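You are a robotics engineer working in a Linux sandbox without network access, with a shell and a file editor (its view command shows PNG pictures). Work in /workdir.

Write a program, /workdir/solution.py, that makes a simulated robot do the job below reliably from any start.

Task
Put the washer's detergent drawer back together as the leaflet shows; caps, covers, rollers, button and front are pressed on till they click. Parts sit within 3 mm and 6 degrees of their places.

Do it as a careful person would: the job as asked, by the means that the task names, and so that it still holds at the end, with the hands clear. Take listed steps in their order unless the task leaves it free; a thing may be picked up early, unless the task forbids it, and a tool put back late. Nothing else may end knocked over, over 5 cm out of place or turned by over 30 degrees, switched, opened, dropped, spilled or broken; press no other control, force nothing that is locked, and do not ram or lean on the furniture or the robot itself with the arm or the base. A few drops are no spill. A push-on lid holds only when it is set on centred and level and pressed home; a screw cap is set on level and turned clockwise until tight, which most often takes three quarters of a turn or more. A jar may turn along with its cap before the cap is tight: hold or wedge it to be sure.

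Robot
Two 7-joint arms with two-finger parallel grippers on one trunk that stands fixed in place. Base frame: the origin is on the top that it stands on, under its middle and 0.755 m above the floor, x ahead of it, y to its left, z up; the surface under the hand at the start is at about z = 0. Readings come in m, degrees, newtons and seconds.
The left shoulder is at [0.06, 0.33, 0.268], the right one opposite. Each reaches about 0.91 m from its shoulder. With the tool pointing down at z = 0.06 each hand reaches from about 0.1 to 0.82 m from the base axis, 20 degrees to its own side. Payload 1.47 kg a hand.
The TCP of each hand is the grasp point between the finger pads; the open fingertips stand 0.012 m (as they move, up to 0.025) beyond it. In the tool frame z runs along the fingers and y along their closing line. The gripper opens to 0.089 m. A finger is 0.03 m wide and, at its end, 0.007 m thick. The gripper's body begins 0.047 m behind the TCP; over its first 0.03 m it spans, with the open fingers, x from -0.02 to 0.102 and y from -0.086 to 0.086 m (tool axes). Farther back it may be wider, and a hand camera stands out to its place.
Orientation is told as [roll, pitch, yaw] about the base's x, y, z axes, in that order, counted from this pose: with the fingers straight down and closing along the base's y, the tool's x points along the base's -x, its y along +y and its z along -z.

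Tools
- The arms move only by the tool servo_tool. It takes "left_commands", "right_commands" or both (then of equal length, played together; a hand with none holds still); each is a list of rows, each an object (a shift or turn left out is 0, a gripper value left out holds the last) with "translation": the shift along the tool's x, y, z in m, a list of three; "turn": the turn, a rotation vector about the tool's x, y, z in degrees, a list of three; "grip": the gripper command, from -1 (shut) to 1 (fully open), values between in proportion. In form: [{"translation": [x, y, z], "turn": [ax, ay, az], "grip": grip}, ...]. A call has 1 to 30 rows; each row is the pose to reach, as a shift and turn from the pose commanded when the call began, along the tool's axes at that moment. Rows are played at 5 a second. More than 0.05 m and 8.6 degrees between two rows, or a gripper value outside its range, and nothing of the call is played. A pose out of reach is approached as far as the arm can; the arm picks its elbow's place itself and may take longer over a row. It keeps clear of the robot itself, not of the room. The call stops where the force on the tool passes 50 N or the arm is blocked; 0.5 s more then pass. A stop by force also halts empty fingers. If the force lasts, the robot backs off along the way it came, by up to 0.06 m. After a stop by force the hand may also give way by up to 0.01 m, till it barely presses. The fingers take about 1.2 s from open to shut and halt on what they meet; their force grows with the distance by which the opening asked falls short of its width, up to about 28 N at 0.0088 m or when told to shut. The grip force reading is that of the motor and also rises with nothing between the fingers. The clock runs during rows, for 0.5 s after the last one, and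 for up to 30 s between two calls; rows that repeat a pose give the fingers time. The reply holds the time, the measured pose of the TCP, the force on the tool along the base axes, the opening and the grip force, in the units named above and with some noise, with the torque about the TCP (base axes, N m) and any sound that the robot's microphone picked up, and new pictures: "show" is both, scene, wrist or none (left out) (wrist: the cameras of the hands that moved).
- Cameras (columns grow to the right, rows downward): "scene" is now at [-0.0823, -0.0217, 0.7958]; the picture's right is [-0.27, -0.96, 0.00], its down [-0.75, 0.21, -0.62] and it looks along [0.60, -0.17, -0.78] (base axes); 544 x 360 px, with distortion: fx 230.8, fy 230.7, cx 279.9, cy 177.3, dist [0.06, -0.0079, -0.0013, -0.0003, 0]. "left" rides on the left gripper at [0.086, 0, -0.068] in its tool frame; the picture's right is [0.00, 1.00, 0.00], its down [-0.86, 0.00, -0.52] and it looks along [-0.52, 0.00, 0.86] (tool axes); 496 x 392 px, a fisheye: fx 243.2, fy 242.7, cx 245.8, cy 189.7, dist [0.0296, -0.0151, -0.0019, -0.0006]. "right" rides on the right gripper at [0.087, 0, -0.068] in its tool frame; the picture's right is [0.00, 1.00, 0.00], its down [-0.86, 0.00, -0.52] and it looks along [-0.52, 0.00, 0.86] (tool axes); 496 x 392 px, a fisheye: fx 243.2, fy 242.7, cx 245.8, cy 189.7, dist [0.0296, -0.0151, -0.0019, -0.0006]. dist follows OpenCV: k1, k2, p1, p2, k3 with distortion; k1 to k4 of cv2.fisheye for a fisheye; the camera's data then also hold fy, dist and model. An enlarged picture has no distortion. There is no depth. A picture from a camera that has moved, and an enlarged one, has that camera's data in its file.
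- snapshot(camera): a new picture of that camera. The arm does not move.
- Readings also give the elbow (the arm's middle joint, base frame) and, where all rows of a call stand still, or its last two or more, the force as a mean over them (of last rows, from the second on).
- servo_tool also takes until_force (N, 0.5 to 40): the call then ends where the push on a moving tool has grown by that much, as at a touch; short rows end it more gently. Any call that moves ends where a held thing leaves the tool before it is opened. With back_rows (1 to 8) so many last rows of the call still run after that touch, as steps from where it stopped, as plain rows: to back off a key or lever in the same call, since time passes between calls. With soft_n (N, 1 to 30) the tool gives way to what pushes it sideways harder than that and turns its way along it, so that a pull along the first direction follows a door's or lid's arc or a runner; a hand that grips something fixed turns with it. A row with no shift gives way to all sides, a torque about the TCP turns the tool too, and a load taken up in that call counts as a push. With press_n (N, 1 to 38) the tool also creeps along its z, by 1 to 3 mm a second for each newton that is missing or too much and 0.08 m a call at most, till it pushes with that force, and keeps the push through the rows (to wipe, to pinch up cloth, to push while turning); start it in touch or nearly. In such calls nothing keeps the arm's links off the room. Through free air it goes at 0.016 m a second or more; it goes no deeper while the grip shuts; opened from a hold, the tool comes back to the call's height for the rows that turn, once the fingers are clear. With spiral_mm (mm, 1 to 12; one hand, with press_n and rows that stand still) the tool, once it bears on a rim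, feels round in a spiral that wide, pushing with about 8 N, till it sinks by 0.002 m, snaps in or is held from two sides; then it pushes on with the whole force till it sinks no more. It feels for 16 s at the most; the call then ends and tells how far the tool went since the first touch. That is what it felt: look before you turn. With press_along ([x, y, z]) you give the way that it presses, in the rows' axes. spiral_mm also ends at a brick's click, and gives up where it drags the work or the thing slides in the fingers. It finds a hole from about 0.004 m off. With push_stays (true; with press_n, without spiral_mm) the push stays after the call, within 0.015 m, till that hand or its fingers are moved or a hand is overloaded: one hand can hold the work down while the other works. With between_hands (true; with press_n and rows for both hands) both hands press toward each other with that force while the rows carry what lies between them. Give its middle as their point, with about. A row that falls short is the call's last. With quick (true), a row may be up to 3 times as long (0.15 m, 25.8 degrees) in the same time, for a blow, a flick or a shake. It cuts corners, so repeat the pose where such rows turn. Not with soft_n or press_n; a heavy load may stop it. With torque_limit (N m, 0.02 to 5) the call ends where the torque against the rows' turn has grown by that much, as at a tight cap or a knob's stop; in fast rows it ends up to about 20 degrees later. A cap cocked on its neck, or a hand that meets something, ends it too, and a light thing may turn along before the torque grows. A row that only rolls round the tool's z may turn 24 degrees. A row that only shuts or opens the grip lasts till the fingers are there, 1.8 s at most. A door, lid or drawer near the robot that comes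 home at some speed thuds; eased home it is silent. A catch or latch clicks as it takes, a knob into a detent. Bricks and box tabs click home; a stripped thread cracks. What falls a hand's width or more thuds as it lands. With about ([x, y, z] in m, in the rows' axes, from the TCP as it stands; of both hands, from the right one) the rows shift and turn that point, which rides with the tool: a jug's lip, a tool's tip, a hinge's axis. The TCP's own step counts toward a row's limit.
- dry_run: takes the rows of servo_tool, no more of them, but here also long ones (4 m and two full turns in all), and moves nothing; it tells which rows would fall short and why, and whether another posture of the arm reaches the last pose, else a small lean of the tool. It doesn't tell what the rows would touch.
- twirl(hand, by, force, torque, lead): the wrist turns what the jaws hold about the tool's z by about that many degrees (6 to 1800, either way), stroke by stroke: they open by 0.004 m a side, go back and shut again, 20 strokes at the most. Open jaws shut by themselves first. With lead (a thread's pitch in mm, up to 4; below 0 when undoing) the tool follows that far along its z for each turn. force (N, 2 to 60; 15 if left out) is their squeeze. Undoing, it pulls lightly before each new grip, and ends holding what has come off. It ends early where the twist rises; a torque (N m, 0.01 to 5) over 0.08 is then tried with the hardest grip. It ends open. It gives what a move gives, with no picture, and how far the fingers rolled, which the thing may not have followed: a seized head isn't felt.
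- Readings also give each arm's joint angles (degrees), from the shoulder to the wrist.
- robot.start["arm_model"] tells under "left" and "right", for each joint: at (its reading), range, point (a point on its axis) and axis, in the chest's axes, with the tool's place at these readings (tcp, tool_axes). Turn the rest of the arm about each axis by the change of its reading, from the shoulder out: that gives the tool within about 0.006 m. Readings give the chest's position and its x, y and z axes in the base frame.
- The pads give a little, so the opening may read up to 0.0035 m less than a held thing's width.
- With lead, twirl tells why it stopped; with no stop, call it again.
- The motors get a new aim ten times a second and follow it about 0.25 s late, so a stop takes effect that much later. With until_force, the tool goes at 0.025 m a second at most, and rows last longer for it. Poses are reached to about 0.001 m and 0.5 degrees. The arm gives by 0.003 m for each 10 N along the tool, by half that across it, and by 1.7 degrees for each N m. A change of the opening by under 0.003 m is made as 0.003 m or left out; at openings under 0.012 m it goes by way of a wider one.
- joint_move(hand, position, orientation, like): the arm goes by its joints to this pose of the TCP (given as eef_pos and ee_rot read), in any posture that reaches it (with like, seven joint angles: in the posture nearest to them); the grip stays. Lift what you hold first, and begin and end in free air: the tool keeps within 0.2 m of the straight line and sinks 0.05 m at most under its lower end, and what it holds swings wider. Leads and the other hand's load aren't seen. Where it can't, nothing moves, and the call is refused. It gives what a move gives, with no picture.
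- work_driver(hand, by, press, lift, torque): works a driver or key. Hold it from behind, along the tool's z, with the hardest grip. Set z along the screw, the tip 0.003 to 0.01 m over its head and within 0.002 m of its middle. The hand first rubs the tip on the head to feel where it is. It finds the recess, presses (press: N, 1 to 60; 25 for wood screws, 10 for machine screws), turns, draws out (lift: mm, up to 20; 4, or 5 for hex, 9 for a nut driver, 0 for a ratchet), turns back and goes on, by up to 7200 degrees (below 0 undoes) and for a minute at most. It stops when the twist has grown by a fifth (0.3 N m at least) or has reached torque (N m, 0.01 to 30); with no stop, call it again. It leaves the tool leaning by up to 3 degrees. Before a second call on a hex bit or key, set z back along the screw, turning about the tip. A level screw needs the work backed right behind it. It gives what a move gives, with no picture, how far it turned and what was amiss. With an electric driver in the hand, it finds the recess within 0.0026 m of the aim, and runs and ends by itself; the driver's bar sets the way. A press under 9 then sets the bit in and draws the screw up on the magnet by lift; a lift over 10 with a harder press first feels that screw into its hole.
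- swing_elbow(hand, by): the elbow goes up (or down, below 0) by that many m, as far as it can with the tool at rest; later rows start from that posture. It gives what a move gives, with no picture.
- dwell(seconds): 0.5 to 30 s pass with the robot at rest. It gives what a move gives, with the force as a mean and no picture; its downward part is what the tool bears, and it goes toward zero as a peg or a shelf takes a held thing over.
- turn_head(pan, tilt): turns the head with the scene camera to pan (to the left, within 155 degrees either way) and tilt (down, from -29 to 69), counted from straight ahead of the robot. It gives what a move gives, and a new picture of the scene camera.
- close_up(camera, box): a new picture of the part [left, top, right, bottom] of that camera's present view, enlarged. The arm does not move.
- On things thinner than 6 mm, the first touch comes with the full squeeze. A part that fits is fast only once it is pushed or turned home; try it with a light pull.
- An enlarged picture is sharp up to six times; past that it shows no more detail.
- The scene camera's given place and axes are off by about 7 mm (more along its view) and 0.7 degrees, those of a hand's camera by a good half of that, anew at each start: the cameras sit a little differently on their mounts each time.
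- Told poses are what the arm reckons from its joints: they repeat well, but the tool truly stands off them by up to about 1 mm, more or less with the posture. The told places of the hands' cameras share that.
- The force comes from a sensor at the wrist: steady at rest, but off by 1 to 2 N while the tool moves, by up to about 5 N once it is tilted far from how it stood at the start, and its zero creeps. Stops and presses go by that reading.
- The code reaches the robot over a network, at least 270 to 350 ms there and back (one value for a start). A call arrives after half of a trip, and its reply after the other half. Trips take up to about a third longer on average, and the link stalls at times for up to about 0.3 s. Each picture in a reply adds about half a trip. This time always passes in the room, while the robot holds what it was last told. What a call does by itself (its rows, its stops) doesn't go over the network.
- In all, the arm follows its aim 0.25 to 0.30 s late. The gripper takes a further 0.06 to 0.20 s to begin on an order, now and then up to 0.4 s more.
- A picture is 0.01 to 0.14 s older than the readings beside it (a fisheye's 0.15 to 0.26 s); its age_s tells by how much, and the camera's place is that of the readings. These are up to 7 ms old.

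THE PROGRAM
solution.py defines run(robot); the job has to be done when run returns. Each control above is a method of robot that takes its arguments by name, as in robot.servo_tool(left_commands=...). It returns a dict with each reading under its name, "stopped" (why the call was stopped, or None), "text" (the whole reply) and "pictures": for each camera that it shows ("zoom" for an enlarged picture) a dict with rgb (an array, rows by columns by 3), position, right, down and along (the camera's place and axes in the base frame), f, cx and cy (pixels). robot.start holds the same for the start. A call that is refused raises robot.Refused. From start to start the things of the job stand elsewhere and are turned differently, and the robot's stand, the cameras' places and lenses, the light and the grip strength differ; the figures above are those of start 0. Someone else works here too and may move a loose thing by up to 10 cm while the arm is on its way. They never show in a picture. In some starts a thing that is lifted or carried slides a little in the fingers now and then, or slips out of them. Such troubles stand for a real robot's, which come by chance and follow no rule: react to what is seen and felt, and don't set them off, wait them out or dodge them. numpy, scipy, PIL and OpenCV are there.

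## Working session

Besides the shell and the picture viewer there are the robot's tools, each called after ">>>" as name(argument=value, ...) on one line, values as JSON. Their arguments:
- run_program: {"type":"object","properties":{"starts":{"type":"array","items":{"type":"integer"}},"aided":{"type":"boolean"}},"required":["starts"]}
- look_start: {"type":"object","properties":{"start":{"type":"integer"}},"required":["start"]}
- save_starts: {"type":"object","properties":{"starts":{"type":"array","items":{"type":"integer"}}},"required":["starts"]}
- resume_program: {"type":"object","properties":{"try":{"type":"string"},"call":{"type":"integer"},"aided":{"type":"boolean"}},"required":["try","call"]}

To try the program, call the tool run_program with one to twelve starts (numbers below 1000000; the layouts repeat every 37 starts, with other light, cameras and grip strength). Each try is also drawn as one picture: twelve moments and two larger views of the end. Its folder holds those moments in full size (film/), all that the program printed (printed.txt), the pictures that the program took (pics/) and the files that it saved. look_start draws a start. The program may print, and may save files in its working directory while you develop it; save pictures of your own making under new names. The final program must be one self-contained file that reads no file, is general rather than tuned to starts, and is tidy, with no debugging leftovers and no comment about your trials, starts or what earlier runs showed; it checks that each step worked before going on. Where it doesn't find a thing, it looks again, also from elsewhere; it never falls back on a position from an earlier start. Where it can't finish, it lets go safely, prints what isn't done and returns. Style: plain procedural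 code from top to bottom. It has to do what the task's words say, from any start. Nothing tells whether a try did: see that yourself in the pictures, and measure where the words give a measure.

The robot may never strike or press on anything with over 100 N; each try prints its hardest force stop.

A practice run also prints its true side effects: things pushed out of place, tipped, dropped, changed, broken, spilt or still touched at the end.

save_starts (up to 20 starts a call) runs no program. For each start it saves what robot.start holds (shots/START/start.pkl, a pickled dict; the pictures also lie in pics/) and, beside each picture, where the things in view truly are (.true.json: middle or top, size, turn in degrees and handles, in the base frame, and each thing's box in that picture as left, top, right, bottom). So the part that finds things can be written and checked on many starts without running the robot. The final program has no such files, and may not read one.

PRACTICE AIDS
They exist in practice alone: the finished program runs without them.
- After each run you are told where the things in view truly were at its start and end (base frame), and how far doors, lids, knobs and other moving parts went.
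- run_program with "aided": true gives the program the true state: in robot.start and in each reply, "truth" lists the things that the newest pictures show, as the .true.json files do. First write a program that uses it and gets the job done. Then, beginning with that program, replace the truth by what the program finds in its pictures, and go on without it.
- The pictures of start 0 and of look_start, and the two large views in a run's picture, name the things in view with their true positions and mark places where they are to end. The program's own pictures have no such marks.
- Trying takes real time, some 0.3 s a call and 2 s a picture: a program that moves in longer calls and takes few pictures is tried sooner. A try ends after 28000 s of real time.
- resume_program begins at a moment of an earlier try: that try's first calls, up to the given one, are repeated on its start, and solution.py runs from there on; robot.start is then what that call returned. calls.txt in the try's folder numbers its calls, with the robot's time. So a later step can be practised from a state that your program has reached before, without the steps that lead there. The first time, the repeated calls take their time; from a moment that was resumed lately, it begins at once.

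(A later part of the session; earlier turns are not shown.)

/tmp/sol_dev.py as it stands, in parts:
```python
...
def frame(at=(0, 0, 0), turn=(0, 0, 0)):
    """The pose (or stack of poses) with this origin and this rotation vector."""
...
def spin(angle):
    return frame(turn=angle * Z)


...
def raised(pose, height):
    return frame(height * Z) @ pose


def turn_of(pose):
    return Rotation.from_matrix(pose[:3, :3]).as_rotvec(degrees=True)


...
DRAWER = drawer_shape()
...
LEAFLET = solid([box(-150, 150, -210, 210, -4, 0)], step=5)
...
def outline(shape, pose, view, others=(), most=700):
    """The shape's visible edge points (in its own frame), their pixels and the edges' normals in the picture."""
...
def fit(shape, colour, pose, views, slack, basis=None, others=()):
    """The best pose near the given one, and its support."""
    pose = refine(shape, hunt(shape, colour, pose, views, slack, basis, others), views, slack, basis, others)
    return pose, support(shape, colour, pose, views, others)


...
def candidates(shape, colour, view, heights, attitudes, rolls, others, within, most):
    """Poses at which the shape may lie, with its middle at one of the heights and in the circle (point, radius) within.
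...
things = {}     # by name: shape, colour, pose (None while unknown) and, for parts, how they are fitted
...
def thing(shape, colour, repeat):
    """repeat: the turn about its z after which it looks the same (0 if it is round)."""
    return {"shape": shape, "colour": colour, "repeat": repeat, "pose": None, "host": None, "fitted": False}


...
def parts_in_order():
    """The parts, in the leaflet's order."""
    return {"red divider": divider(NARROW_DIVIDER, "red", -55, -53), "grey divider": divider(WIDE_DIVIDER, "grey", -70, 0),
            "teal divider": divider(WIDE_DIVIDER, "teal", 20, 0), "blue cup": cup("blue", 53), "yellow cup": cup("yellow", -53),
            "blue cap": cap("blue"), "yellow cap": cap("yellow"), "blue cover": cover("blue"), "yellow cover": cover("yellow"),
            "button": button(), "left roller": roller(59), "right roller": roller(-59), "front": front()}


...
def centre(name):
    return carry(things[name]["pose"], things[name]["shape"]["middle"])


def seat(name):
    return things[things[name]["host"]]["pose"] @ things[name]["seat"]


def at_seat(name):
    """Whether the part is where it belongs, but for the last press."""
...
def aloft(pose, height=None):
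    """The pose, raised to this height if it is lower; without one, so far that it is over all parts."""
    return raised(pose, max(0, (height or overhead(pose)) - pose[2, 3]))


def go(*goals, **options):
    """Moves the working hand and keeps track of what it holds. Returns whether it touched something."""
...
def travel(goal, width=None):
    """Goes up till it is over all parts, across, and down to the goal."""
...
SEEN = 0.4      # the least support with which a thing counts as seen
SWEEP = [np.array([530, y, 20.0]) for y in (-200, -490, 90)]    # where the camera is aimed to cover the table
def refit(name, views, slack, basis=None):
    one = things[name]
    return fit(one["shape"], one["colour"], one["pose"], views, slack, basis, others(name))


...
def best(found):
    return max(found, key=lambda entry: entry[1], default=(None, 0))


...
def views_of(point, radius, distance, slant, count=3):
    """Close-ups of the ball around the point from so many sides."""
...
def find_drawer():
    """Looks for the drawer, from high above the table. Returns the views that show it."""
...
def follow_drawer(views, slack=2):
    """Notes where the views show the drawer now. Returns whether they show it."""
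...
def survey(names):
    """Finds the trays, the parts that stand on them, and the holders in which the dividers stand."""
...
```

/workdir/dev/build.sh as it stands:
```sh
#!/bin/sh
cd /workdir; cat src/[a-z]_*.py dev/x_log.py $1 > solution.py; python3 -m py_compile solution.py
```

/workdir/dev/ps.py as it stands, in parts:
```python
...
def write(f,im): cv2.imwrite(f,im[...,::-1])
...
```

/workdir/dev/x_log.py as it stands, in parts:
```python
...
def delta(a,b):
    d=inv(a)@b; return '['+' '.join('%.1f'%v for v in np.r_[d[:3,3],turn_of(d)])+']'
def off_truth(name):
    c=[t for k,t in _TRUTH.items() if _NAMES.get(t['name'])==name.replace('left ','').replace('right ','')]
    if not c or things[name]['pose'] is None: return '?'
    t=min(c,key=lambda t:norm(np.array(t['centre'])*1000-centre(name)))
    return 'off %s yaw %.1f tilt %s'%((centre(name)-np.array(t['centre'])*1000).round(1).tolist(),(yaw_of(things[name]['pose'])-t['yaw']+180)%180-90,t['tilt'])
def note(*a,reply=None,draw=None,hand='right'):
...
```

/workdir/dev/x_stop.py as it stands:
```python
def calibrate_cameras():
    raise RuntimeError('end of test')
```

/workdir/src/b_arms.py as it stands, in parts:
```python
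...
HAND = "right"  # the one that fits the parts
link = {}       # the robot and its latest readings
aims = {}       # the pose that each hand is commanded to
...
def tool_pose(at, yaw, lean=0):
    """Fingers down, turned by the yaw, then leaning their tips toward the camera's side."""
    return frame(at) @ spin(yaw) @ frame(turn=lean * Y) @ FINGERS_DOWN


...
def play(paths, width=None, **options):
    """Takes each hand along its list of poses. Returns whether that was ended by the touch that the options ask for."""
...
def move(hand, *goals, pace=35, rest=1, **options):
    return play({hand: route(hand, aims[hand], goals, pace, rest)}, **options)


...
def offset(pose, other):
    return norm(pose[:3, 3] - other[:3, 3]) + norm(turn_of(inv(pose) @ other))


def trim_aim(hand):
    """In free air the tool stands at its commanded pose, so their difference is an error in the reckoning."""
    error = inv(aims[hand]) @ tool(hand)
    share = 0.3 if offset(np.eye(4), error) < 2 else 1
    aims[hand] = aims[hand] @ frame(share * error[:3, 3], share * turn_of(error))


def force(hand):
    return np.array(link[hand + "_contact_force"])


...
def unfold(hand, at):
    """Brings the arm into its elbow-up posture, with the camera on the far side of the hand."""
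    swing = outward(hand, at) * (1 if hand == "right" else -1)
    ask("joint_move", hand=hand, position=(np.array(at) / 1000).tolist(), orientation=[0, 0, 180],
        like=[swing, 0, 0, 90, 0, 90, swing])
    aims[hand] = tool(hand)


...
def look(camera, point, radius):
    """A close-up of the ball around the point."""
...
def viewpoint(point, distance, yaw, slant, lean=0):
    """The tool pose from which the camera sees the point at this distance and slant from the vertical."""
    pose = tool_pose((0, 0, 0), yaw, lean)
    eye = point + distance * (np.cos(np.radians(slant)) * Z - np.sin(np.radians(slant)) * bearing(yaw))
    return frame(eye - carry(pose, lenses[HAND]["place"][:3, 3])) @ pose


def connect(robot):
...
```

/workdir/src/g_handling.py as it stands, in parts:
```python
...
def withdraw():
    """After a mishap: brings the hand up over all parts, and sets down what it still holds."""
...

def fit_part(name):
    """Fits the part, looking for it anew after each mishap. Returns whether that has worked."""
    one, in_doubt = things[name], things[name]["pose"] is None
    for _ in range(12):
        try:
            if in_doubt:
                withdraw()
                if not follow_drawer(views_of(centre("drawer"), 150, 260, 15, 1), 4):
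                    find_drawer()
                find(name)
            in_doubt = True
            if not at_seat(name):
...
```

View /workdir/dev/a.png

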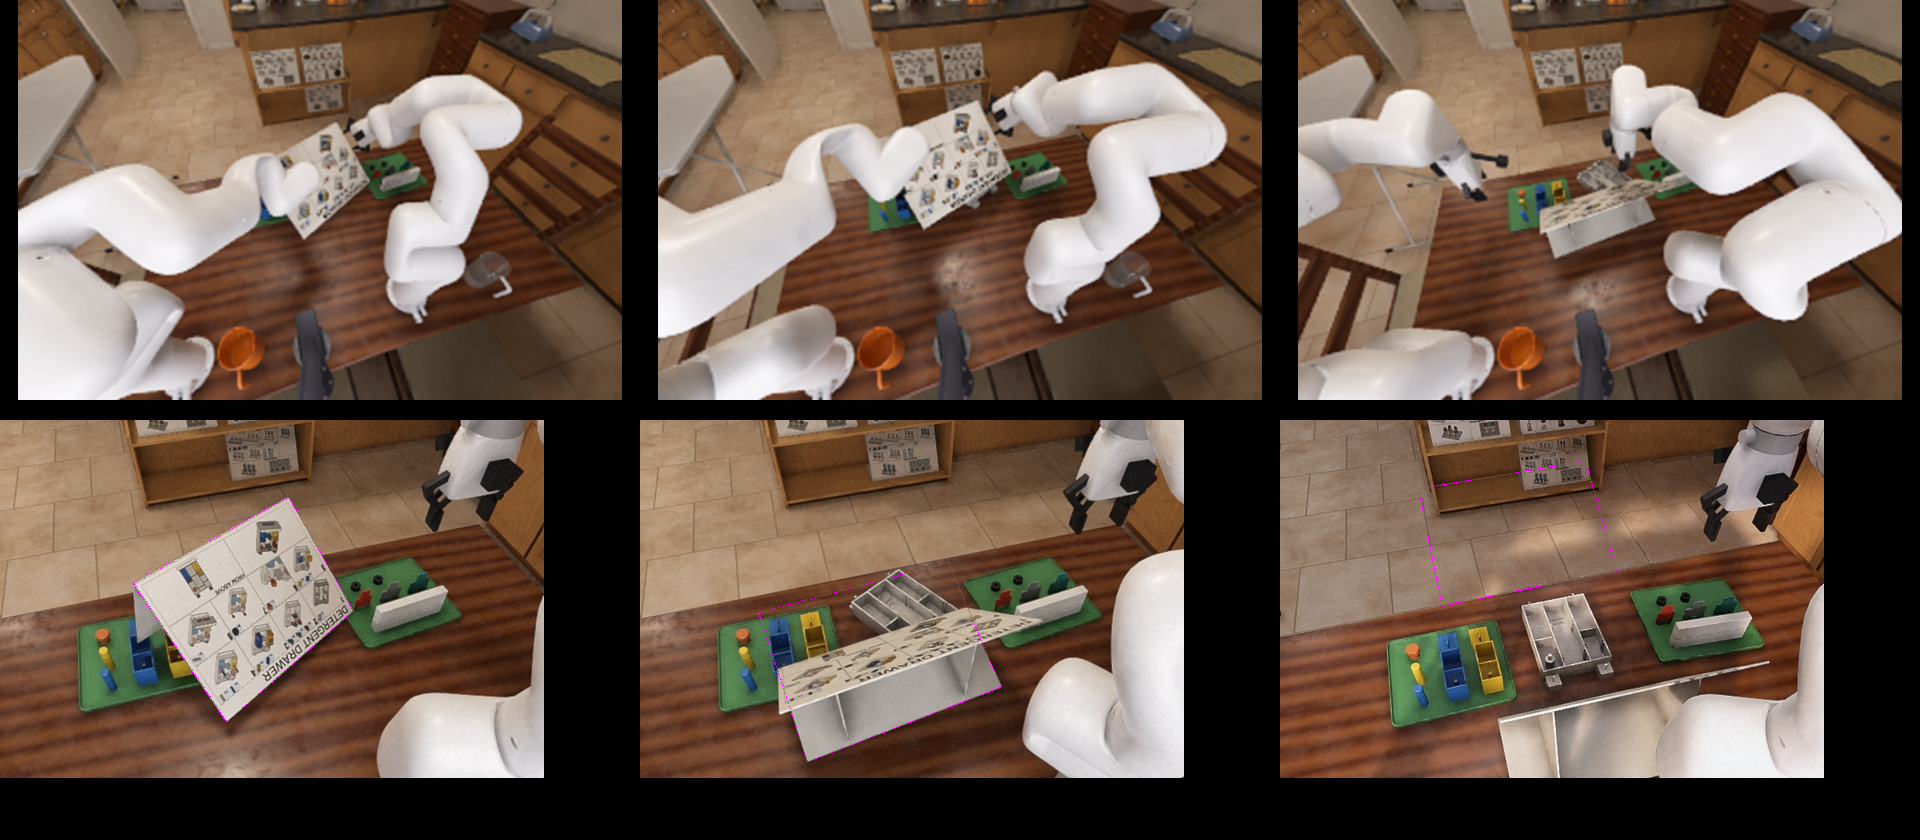

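```bash
cd /workdir; cat > src/h_leaflet.py <<'E'


# ---------------------------------------------------------------------------------- the leaflet

# The leaflet is a board on a foot. Its x runs down the page to the foot, its z out of the page.
LEAFLET_PLACE = frame((275, 0, 133), 60 * Y)    # upright, in the free space between the arms
SIDES = {"left": 1, "right": -1}


def search_leaflet(camera, point, slopes, heights):
    """The pose at which the camera sees most of the leaflet's board near the point, at about one of these slopes; else None."""
    view, found = look(camera, point, 380), []
    attitudes = [spin(yaw) @ frame(turn=slope * Y) for slope in slopes for yaw in range(-48, 49, 6)]
    for pose in candidates(LEAFLET, "white", view, heights, lambda sight: attitudes, [0], (), (point, 200), 5):
        for slack in [20, 20, 20, 5, 5, 5], [6, 6, 6, 2, 2, 2]:
            pose, seen = fit(LEAFLET, "white", pose, [view], slack)
        if abs(pose[2, 3] - np.mean(heights)) < 40:
            found.append((pose, seen * min(1, len(outline(LEAFLET, pose, view)[0]) / (0.5 * len(LEAFLET["points"])))))
    pose, seen = best(found)
    things["leaflet"]["pose"] = pose if seen > 0.77 else None
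    note("leaflet", [round(entry[1], 2) for entry in found], pose is not None and (pose[:3, 3].round(), turn_of(pose).round()), draw=(view, ["leaflet"]))
    return things["leaflet"]["pose"]


def find_leaflet():
    """The leaflet's pose, fallen over the work or standing before it; None if it is seen in neither way."""
    fallen = SWEEP[0] + 90 * Z, (-25, -35, -45), (105, 135)
    board = search_leaflet("scene", *fallen)
    for spot in np.array([(330, -170, 133), (330, -20, 133)]):
        if board is None:
            travel(viewpoint(spot, 430, 180, 40, -19))
            board = search_leaflet(HAND, spot, (60,), (133,))
    if board is None:
        travel(viewpoint(fallen[0], 430, 180, 5))
        board = search_leaflet(HAND, *fallen)
    return board


def beside_leaflet(hand, board, gap):
    """The tool pose at which the sides of both open fingers stand this far from the board's edge, their tips slanting under it."""
    side = SIDES[hand]
    return board @ frame((55, side * (210 + gap), -4), -10 * side * X) @ tool_pose((0, 15 * side, -6), 90)


def between(start, end, share):
    """The pose at this share of the way from one pose to another."""
    change = inv(start) @ end
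    return start @ frame(share * change[:3, 3], share * turn_of(change))


def move_beside(start, end, count, **options):
    """Moves both hands from one (board's pose, gap) to another in so many rows."""
    way = [(between(start[0], end[0], share), start[1] + share * (end[1] - start[1])) for share in np.minimum(1, np.arange(1, count + 3) / count)]
    return play({hand: [beside_leaflet(hand, *step) for step in way] for hand in SIDES}, **options)


def stand_leaflet_up(board):
    """Takes the leaflet between both hands, lifts it off the work and stands it upright between the arms."""
    gap, above = 35, board @ frame(60 * Z)
    for hand in SIDES:
        move(hand, aloft(beside_leaflet(hand, above, gap), 340), width=70)
        trim_aim(hand)
        if move(hand, beside_leaflet(hand, above, gap), pace=5, until_force=8):
            raise RuntimeError("a hand has met something over it")
    if move_beside((above, gap), (board, gap), 12, until_force=6):
        raise RuntimeError("a hand has met something beside it")
    idle = {hand: force(hand) for hand in SIDES}
    move_beside((board, gap), (board, -12), 20, until_force=5)
    gap = np.mean([side * (aims[hand] - beside_leaflet(hand, board, 0))[:3, 3] @ board[:3, 1] for hand, side in SIDES.items()])
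    note("touched", gap)
    if abs(gap) > 9:
        raise RuntimeError("it isn't between the hands")
    for goal in board, aloft(board, 285), frame((380, 0, 285), 60 * Y), raised(LEAFLET_PLACE, 100), raised(LEAFLET_PLACE, 30):
        start, change = board, inv(board) @ goal
        count = 5 if goal is board else int(np.ceil(max(norm(change[:3, 3]) / 35, norm(turn_of(change)) / 9)))
        for share in np.arange(1, count + 1) / count:
            squeeze = np.mean([side * (force(hand) - idle[hand]) @ board[:3, 1] for hand, side in SIDES.items()])
            if squeeze < 3 and goal is not start:
                raise RuntimeError("it has slipped from between the hands")
            step = between(start, goal, share), gap - 0.17 * np.clip(14 - squeeze, -12, 12)
            note("carry", round(squeeze, 1), round(gap, 1), board[:3, 3].round(), force("left"), force("right"), link["left_elbow"], link["right_elbow"])
            move_beside((board, gap), step, 10)
            board, gap = step
    move_beside((board, gap), (raised(board, -60), gap), 20, until_force=4)
    board = raised(board, np.mean([aims[hand][2, 3] - beside_leaflet(hand, board, gap)[2, 3] for hand in SIDES]))
    note("stood", board[:3, 3].round(), force("left"), force("right"))
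    move_beside((board, gap), (board, 15), 15)


def park(hand):
    """Takes the hand aside and up, out of the head's view of the work."""
    spot = tool_pose((430, SIDES[hand] * 500, 340), 180)
    if offset(spot, aims[hand]) > 10:
        aside = frame(30 * SIDES[hand] * Y) @ aims[hand]
        move(hand, aside, aloft(aside, 360), spot, pace=25)
        trim_aim(hand)


def clear_leaflet():
    """Notes where the leaflet stands. If it has fallen over the work, stands it up first."""
    things["leaflet"] = thing(LEAFLET, "white", 180)
    for _ in range(5):
        try:
            for hand in SIDES:
                park(hand)
            board = find_leaflet()
            if board is None or board[0, 3] < 330:
                return
            park(HAND)
            stand_leaflet_up(board)
        except RuntimeError as mishap:
            print(f"leaflet: {mishap}")
    raise RuntimeError("the leaflet is in the way")
E
dev/build.sh dev/x_stop.py
```

```text
(no output)
```

>>> run_program(starts=[24,22,2,31,3,19])

```text
start 24: the program ran to its end; ended at 164 s after 48 calls; force stops 0; side effects: none; picture: runs/023_start24/film.png
truly, at the start (base frame, m): liquid gate middle [0.565, -0.589, 0.035], turned 96.0 degrees; powder baffle middle [0.557, -0.509, 0.035], turned 96.0 degrees; prewash divider middle [0.55, -0.434, 0.035], turned 96.0 degrees; bleach cup middle [0.525, 0.01, 0.031], turned 90.0 degrees; softener cup middle [0.525, 0.083, 0.031], turned 90.0 degrees; yellow siphon cap middle [0.543, 0.157, 0.036], turned 90.0 degrees; yellow cup cover middle [0.628, 0.014, 0.018], turned 90.0 degrees; guide roller middle [0.623, -0.509, 0.012], turned 96.0 degrees; blue siphon cap middle [0.487, 0.157, 0.036], turned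 90.0 degrees; blue cup cover middle [0.628, 0.087, 0.018], turned 90.0 degrees; guide roller middle [0.616, -0.446, 0.012], turned 96.0 degrees; release button middle [0.62, 0.165, 0.019], turned 90.0 degrees; drawer front panel middle [0.49, -0.521, 0.04], turned 96.0 degrees; green drying tray middle [0.56, 0.095, 0.006], turned 90.0 degrees; detergent drawer leaflet middle [0.537, -0.174, 0.109], turned 122.0 degrees
truly, at the end (base frame, m): detergent drawer middle [0.587, -0.205, 0.024], turned 120.0 degrees; liquid gate middle [0.565, -0.589, 0.035], turned 96.0 degrees; powder baffle middle [0.557, -0.509, 0.035], turned 96.0 degrees; prewash divider middle [0.55, -0.434, 0.035], turned 96.0 degrees; bleach cup middle [0.525, 0.01, 0.031], turned 90.0 degrees; softener cup middle [0.526, 0.083, 0.031], turned 90.0 degrees; yellow siphon cap middle [0.543, 0.157, 0.036], turned 90.0 degrees; yellow cup cover middle [0.628, 0.014, 0.018], turned 90.0 degrees; guide roller middle [0.623, -0.509, 0.012], turned 96.0 degrees; blue siphon cap middle [0.487, 0.157, 0.036], turned 90.0 degrees; blue cup cover middle [0.628, 0.087, 0.018], turned 90.0 degrees; guide roller middle [0.616, -0.446, 0.012], turned 96.0 degrees; release button middle [0.62, 0.165, 0.019], turned 90.0 degrees; drawer front panel middle [0.49, -0.521, 0.04], turned 96.0 degrees
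Stopped: end of test
Not fitted: red divider, grey divider, teal divider, blue cup, yellow cup, blue cap, yellow cap, blue cover, yellow cover, button, left roller, right roller, front

start 22: the program ran to its end; ended at 175 s after 52 calls; force stops 0; side effects: none; picture: runs/023_start22/film.png
truly, at the start (base frame, m): detergent drawer middle [0.582, -0.191, 0.024], turned 82.0 degrees; liquid gate middle [0.549, -0.579, 0.035], turned 84.0 degrees; powder baffle middle [0.557, -0.5, 0.035], turned 84.0 degrees; prewash divider middle [0.565, -0.425, 0.035], turned 84.0 degrees; bleach cup middle [0.557, 0.053, 0.031], turned 91.0 degrees; softener cup middle [0.527, 0.109, 0.031], turned 94.0 degrees; yellow siphon cap middle [0.54, 0.184, 0.036], turned 94.0 degrees; yellow cup cover middle [0.636, 0.047, 0.018], turned 92.0 degrees; guide roller middle [0.621, -0.513, 0.012], turned 84.0 degrees; blue siphon cap middle [0.484, 0.18, 0.036], turned 94.0 degrees; blue cup cover middle [0.629, 0.12, 0.018], turned 94.0 degrees; guide roller middle [0.627, -0.449, 0.012], turned 84.0 degrees; release button middle [0.616, 0.197, 0.019], turned 94.0 degrees; drawer front panel middle [0.49, -0.498, 0.04], turned 84.0 degrees; detergent drawer leaflet middle [0.463, -0.165, 0.097], turned 127.0 degrees; green drying tray middle [0.561, 0.123, 0.006], turned 94.0 degrees
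truly, at the end (base frame, m): detergent drawer middle [0.582, -0.191, 0.024], turned 82.0 degrees; liquid gate middle [0.549, -0.579, 0.035], turned 84.0 degrees; powder baffle middle [0.557, -0.5, 0.035], turned 84.0 degrees; prewash divider middle [0.565, -0.425, 0.035], turned 84.0 degrees; bleach cup middle [0.558, 0.054, 0.031], turned 91.0 degrees; softener cup middle [0.527, 0.109, 0.031], turned 94.0 degrees; yellow siphon cap middle [0.54, 0.184, 0.036], turned 94.0 degrees; yellow cup cover middle [0.636, 0.048, 0.018], turned 91.0 degrees; guide roller middle [0.621, -0.513, 0.012], turned 84.0 degrees; blue siphon cap middle [0.484, 0.18, 0.036], turned 94.0 degrees; blue cup cover middle [0.629, 0.12, 0.018], turned 94.0 degrees; guide roller middle [0.627, -0.449, 0.012], turned 84.0 degrees; release button middle [0.616, 0.197, 0.019], turned 94.0 degrees; drawer front panel middle [0.49, -0.498, 0.04], turned 84.0 degrees
Stopped: end of test
Not fitted: red divider, grey divider, teal divider, blue cup, yellow cup, blue cap, yellow cap, blue cover, yellow cover, button, left roller, right roller, front

start 2: the program ran to its end; ended at 163 s after 48 calls; force stops 0; side effects: none; picture: runs/023_start2/film.png
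truly, at the start (base frame, m): detergent drawer middle [0.561, -0.236, 0.024], turned 91.0 degrees; liquid gate middle [0.581, -0.64, 0.035], turned 94.0 degrees; powder baffle middle [0.575, -0.561, 0.035], turned 94.0 degrees; prewash divider middle [0.57, -0.486, 0.035], turned 94.0 degrees; bleach cup middle [0.525, -0.04, 0.031], turned 90.0 degrees; softener cup middle [0.525, 0.033, 0.031], turned 90.0 degrees; yellow siphon cap middle [0.543, 0.107, 0.036], turned 90.0 degrees; yellow cup cover middle [0.628, -0.036, 0.018], turned 90.0 degrees; guide roller middle [0.64, -0.563, 0.012], turned 94.0 degrees; blue siphon cap middle [0.487, 0.107, 0.036], turned 90.0 degrees; blue cup cover middle [0.628, 0.037, 0.018], turned 90.0 degrees; guide roller middle [0.636, -0.499, 0.012], turned 94.0 degrees; release button middle [0.62, 0.115, 0.019], turned 90.0 degrees; drawer front panel middle [0.507, -0.571, 0.04], turned 94.0 degrees; green drying tray middle [0.56, 0.045, 0.006], turned 90.0 degrees; detergent drawer leaflet middle [0.609, -0.21, 0.099], turned 98.0 degrees
truly, at the end (base frame, m): detergent drawer middle [0.561, -0.236, 0.024], turned 91.0 degrees; liquid gate middle [0.581, -0.64, 0.035], turned 94.0 degrees; powder baffle middle [0.575, -0.561, 0.035], turned 94.0 degrees; prewash divider middle [0.57, -0.486, 0.035], turned 94.0 degrees; bleach cup middle [0.526, -0.039, 0.031], turned 90.0 degrees; softener cup middle [0.525, 0.033, 0.031], turned 90.0 degrees; yellow siphon cap middle [0.543, 0.107, 0.036], turned 90.0 degrees; yellow cup cover middle [0.628, -0.036, 0.018], turned 90.0 degrees; guide roller middle [0.64, -0.563, 0.012], turned 94.0 degrees; blue siphon cap middle [0.487, 0.107, 0.036], turned 90.0 degrees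; blue cup cover middle [0.628, 0.037, 0.018], turned 90.0 degrees; guide roller middle [0.636, -0.499, 0.012], turned 94.0 degrees; release button middle [0.62, 0.115, 0.019], turned 90.0 degrees; drawer front panel middle [0.507, -0.571, 0.04], turned 94.0 degrees
Stopped: end of test
Not fitted: red divider, grey divider, teal divider, blue cup, yellow cup, blue cap, yellow cap, blue cover, yellow cover, button, left roller, right roller, front

start 31: the program ran to its end; ended at 158 s after 47 calls; force stops 0; side effects: none; picture: runs/023_start31/film.png
truly, at the start (base frame, m): detergent drawer middle [0.567, -0.256, 0.024], turned 80.0 degrees; liquid gate middle [0.544, -0.623, 0.035], turned 88.0 degrees; powder baffle middle [0.547, -0.544, 0.035], turned 88.0 degrees; prewash divider middle [0.55, -0.469, 0.035], turned 88.0 degrees; bleach cup middle [0.529, -0.039, 0.031], turned 90.0 degrees; softener cup middle [0.525, 0.033, 0.031], turned 90.0 degrees; yellow siphon cap middle [0.543, 0.107, 0.036], turned 90.0 degrees; yellow cup cover middle [0.628, -0.036, 0.018], turned 90.0 degrees; guide roller middle [0.611, -0.553, 0.012], turned 88.0 degrees; blue siphon cap middle [0.487, 0.107, 0.036], turned 90.0 degrees; blue cup cover middle [0.628, 0.037, 0.018], turned 90.0 degrees; guide roller middle [0.614, -0.489, 0.012], turned 88.0 degrees; release button middle [0.62, 0.115, 0.019], turned 90.0 degrees; drawer front panel middle [0.479, -0.547, 0.04], turned 87.0 degrees; detergent drawer leaflet middle [0.636, -0.214, 0.105], turned 97.0 degrees; green drying tray middle [0.56, 0.045, 0.006], turned 90.0 degrees
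truly, at the end (base frame, m): detergent drawer middle [0.567, -0.256, 0.024], turned 80.0 degrees; liquid gate middle [0.544, -0.623, 0.035], turned 88.0 degrees; powder baffle middle [0.547, -0.544, 0.035], turned 88.0 degrees; prewash divider middle [0.55, -0.469, 0.035], turned 88.0 degrees; bleach cup middle [0.529, -0.039, 0.031], turned 90.0 degrees; softener cup middle [0.525, 0.033, 0.031], turned 90.0 degrees; yellow siphon cap middle [0.543, 0.107, 0.036], turned 90.0 degrees; yellow cup cover middle [0.628, -0.036, 0.018], turned 90.0 degrees; guide roller middle [0.611, -0.553, 0.012], turned 88.0 degrees; blue siphon cap middle [0.487, 0.107, 0.036], turned 90.0 degrees; blue cup cover middle [0.628, 0.037, 0.018], turned 90.0 degrees; guide roller middle [0.614, -0.489, 0.012], turned 88.0 degrees; release button middle [0.62, 0.115, 0.019], turned 90.0 degrees; drawer front panel middle [0.479, -0.547, 0.04], turned 87.0 degrees
Stopped: end of test
Not fitted: red divider, grey divider, teal divider, blue cup, yellow cup, blue cap, yellow cap, blue cover, yellow cover, button, left roller, right roller, front

start 3: the program ran to its end; ended at 171 s after 49 calls; force stops 0; side effects: none; picture: runs/023_start3/film.png
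truly, at the start (base frame, m): detergent drawer middle [0.57, -0.137, 0.024], turned 101.0 degrees; liquid gate middle [0.574, -0.536, 0.035], turned 86.0 degrees; powder baffle middle [0.579, -0.456, 0.035], turned 86.0 degrees; prewash divider middle [0.585, -0.381, 0.035], turned 86.0 degrees; bleach cup middle [0.525, 0.06, 0.031], turned 90.0 degrees; softener cup middle [0.525, 0.133, 0.031], turned 90.0 degrees; yellow siphon cap middle [0.543, 0.207, 0.036], turned 90.0 degrees; yellow cup cover middle [0.628, 0.064, 0.018], turned 90.0 degrees; guide roller middle [0.644, -0.468, 0.012], turned 86.0 degrees; blue siphon cap middle [0.487, 0.207, 0.036], turned 90.0 degrees; blue cup cover middle [0.628, 0.137, 0.018], turned 90.0 degrees; guide roller middle [0.648, -0.404, 0.012], turned 86.0 degrees; release button middle [0.62, 0.215, 0.019], turned 90.0 degrees; drawer front panel middle [0.511, -0.457, 0.04], turned 86.0 degrees; green drying tray middle [0.579, -0.461, 0.009], turned 86.0 degrees; detergent drawer leaflet middle [0.423, -0.146, 0.104], turned 109.0 degrees
truly, at the end (base frame, m): detergent drawer middle [0.57, -0.137, 0.024], turned 101.0 degrees; liquid gate middle [0.574, -0.536, 0.035], turned 86.0 degrees; powder baffle middle [0.579, -0.456, 0.035], turned 86.0 degrees; prewash divider middle [0.585, -0.381, 0.035], turned 86.0 degrees; bleach cup middle [0.526, 0.06, 0.031], turned 90.0 degrees; softener cup middle [0.525, 0.133, 0.031], turned 90.0 degrees; yellow siphon cap middle [0.543, 0.207, 0.036], turned 90.0 degrees; yellow cup cover middle [0.628, 0.064, 0.018], turned 90.0 degrees; guide roller middle [0.644, -0.468, 0.012], turned 86.0 degrees; blue siphon cap middle [0.487, 0.207, 0.036], turned 90.0 degrees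; blue cup cover middle [0.628, 0.137, 0.018], turned 90.0 degrees; guide roller middle [0.648, -0.404, 0.012], turned 86.0 degrees; release button middle [0.62, 0.215, 0.019], turned 90.0 degrees; drawer front panel middle [0.511, -0.457, 0.04], turned 86.0 degrees
Stopped: end of test
Not fitted: red divider, grey divider, teal divider, blue cup, yellow cup, blue cap, yellow cap, blue cover, yellow cover, button, left roller, right roller, front

start 19: the program ran to its end; ended at 19 s after 8 calls; force stops 0; side effects: none; picture: runs/023_start19/film.png
truly, at the start (base frame, m): detergent drawer middle [0.521, -0.227, 0.024], turned 90.0 degrees; liquid gate middle [0.497, -0.629, 0.035], turned 86.0 degrees; powder baffle middle [0.503, -0.55, 0.035], turned 86.0 degrees; prewash divider middle [0.509, -0.475, 0.035], turned 86.0 degrees; bleach cup middle [0.475, -0.04, 0.031], turned 90.0 degrees; softener cup middle [0.475, 0.033, 0.031], turned 90.0 degrees; yellow siphon cap middle [0.493, 0.107, 0.036], turned 90.0 degrees; yellow cup cover middle [0.578, -0.036, 0.018], turned 90.0 degrees; guide roller middle [0.568, -0.561, 0.012], turned 86.0 degrees; blue siphon cap middle [0.437, 0.107, 0.036], turned 90.0 degrees; blue cup cover middle [0.578, 0.037, 0.018], turned 90.0 degrees; guide roller middle [0.572, -0.498, 0.012], turned 86.0 degrees; release button middle [0.57, 0.115, 0.019], turned 90.0 degrees; drawer front panel middle [0.435, -0.549, 0.04], turned 86.0 degrees; green drying tray middle [0.51, 0.045, 0.006], turned 90.0 degrees; green drying tray middle [0.503, -0.555, 0.009], turned 86.0 degrees
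truly, at the end (base frame, m): detergent drawer middle [0.521, -0.227, 0.024], turned 90.0 degrees; liquid gate middle [0.497, -0.629, 0.035], turned 86.0 degrees; powder baffle middle [0.503, -0.55, 0.035], turned 86.0 degrees; prewash divider middle [0.509, -0.475, 0.035], turned 86.0 degrees; bleach cup middle [0.475, -0.04, 0.031], turned 90.0 degrees; softener cup middle [0.475, 0.033, 0.031], turned 90.0 degrees; yellow siphon cap middle [0.493, 0.107, 0.036], turned 90.0 degrees; yellow cup cover middle [0.578, -0.036, 0.018], turned 90.0 degrees; guide roller middle [0.568, -0.561, 0.012], turned 86.0 degrees; blue siphon cap middle [0.437, 0.107, 0.036], turned 90.0 degrees; blue cup cover middle [0.578, 0.037, 0.018], turned 90.0 degrees; guide roller middle [0.572, -0.498, 0.012], turned 86.0 degrees; release button middle [0.57, 0.115, 0.019], turned 90.0 degrees; drawer front panel middle [0.435, -0.549, 0.04], turned 86.0 degrees; detergent drawer leaflet middle [0.259, -0.242, 0.133], turned 89.0 degrees
Stopped: end of test
Not fitted: red divider, grey divider, teal divider, blue cup, yellow cup, blue cap, yellow cap, blue cover, yellow cover, button, left roller, right roller, front
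```

```bash
cd /workdir; for r in runs/023*; do echo == $r; cut -c1-200 $r/log.txt | grep -v "carry" ; grep carry $r/log.txt | awk '{printf "%s ",$4}'; echo; done
```

```text
== runs/023_start19
6 12 leaflet [0.6, 0.54, 0.34, 0.37, 0.57] (array([ 439., -270.,  136.]), array([  2., -28.,  -1.])) <d1>
8 19 leaflet [0.94, 0.94, 0.94, 0.94, 0.94] (array([ 277., -247.,  130.]), array([ 1., 60., -1.])) <d2>

== runs/023_start2
6 11 leaflet [1.0, 0.95, 1.0, 1.0, 1.0] (array([ 612., -198.,  123.]), array([  3., -30.,   8.])) <d1>
13 46 touched -0.54
40 135 stood [275.  -0. 133.] [-0.3  1.1 -0.7] [ 0.3 -2.4 -0.6]
46 157 leaflet [0.45, 0.46, 0.33, 0.31, 0.32] (array([ 450., -154.,  115.]), array([  1., -22.,   0.])) <d2>
48 162 leaflet [0.96, 0.96, 0.96, 0.63, 0.55] (array([279.,  -0., 139.]), array([-0., 60.,  0.])) <d3>
1.1 3.4 5.6 6.9 8.5 9.1 10.5 11.2 11.9 12.0 12.9 13.3 13.9 14.6 15.3 15.5 15.8 16.0 16.6 16.5 17.7 16.3 17.2 16.8 16.0 14.1 
== runs/023_start22
6 12 leaflet [0.99, 0.99, 0.99, 0.99, 0.69] (array([ 455., -168.,  117.]), array([ 14., -44.,  36.])) <d1>
14 47 touched -0.6
44 146 stood [275.  -0. 143.] [ 0.7  2.2 -1.1] [-0.6 -1.7  0.2]
50 169 leaflet [0.47, 0.45, 0.27] (array([465., -92.,  85.]), array([  1., -24.,   1.])) <d2>
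52 174 leaflet [0.94, 0.94, 0.94, 0.94, 0.75] (array([278.,   2., 134.]), array([-1., 60.,  0.])) <d3>
0.7 4.1 7.1 8.6 9.9 11.7 12.0 13.1 13.7 15.0 14.9 14.5 14.4 14.7 14.9 14.7 14.2 14.4 14.3 14.2 13.9 14.5 15.5 14.1 15.6 14.9 15.9 15.9 14.9 
== runs/023_start24
5 10 leaflet [0.9, 1.0, 1.0, 0.9, 0.69] (array([ 525., -172.,  146.]), array([ 17., -39.,  29.])) <d1>
12 42 touched 1.69
40 136 stood [275.   0. 139.] [-1.1  2.7 -1.4] [ 1.8 -0.8 -0.2]
46 158 leaflet [0.31, 0.31, 0.41, 0.32, 0.31] (array([ 415., -156.,  145.]), array([  0., -24.,   0.])) <d2>
48 163 leaflet [0.95, 0.95, 0.95, 0.86, 0.81] (array([270.,   2., 136.]), array([ 0., 60., -0.])) <d3>
0.9 4.1 6.8 8.1 9.3 11.3 11.9 13.3 13.9 13.1 13.3 14.0 14.1 14.2 13.7 14.0 14.2 14.0 15.0 14.3 15.1 15.8 15.6 16.2 16.3 15.9 14.9 
== runs/023_start3
5 11 leaflet [0.89, 0.98, 0.98, 0.98, 0.98] (array([ 405., -146.,  127.]), array([ 12., -44.,  16.])) <d1>
12 46 touched 1.39
41 142 stood [275.  -0. 138.] [-0.2  0.7 -0.6] [ 0.  -2.1  0.6]
47 165 leaflet [0.57, 0.55, 0.3, 0.28] (array([445., -80., 101.]), array([  4., -23.,   2.])) <d2>
49 170 leaflet [0.97, 0.97, 0.97, 0.97, 0.66] (array([267.,  -0., 135.]), array([-1., 60.,  2.])) <d3>
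0.4 4.4 6.9 8.0 9.7 10.3 11.5 12.3 13.3 13.9 14.8 13.6 14.5 14.4 13.3 13.0 13.4 13.5 13.4 14.4 14.4 14.3 15.6 16.0 15.4 15.7 16.2 14.0 
== runs/023_start31
6 11 leaflet [1.0, 0.92, 0.89, 1.0, 1.0] (array([ 627., -204.,  133.]), array([  2., -27.,   7.])) <d1>
12 43 touched 0.87
39 130 stood [275.   0. 144.] [-0.2  2.5 -1. ] [ 0.7 -1.8 -1.1]
45 152 leaflet [0.37, 0.33, 0.42, 0.32, 0.3] (array([ 431., -142.,  120.]), array([  1., -27.,   0.])) <d2>
47 157 leaflet [0.96, 0.96, 0.96, 0.96, 0.86] (array([278.,  -3., 137.]), array([-1., 60.,  0.])) <d3>
0.8 3.8 5.8 7.9 8.2 9.5 9.7 10.9 11.4 12.0 12.5 13.4 13.7 14.7 15.5 15.7 16.0 16.7 17.4 17.3 17.2 17.7 17.2 17.0 15.7 15.0 
```

```bash
cd /workdir; cat > src/z_run.py <<'E'


# ---------------------------------------------------------------------------------- the job


def look_over(names):
    """Looks at the drawer from several sides, and marks the parts that aren't seen in their places as not fitted."""
    views = views_of(centre("drawer"), 150, 240, 25)
    if not follow_drawer(views, 4):
        find_drawer()
        views = views_of(centre("drawer"), 150, 240, 25)
    for name in names:
        pose, seen = refit(name, views, [1, 1, 2, 1, 1, 1])
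        note(name, "looked over", round(seen, 2), delta(seat(name), pose), off_truth(name))
        things[name]["pose"] = pose
        things[name]["fitted"] = seen > 0.8 * SEEN and at_seat(name)


def run(robot):
    connect(robot)
    parts = parts_in_order()
    things.clear()
    things.update(parts, drawer=thing(DRAWER, "white", 360))
    try:
        for hand, side in SIDES.items():
            move(hand, aloft(aims[hand], 350))
        for hand, side in SIDES.items():
            unfold(hand, (430, side * 500, 340))
        clear_leaflet()
        calibrate_cameras()
        survey(list(parts))
        if all(fit_part(name, parts[name]["pose"] is None) for name in parts):
            look_over(parts)
            all(fit_part(name, True) for name in parts if not parts[name]["fitted"])
        withdraw()
        go(raised(aims[HAND], 120))
    except (RuntimeError, robot.Refused) as mishap:
        print(f"Stopped: {mishap}")
    left = [name for name, one in parts.items() if not one["fitted"]]
    print("Not fitted: " + ", ".join(left) if left else "The drawer is back together.")
E
python3 - <<'E'
p='/workdir/src/g_handling.py'; s=open(p).read()
s=s.replace('''def fit_part(name):
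    """Fits the part, looking for it anew after each mishap. Returns whether that has worked."""
    one, in_doubt = things[name], things[name]["pose"] is None
''','''def fit_part(name, in_doubt):
    """Fits the part, looking for it first if its place is in doubt and anew after each mishap. Returns whether that has worked."""
    one = things[name]
''')
open(p,'w').write(s)
E
dev/build.sh
```

```text
(no output)
```

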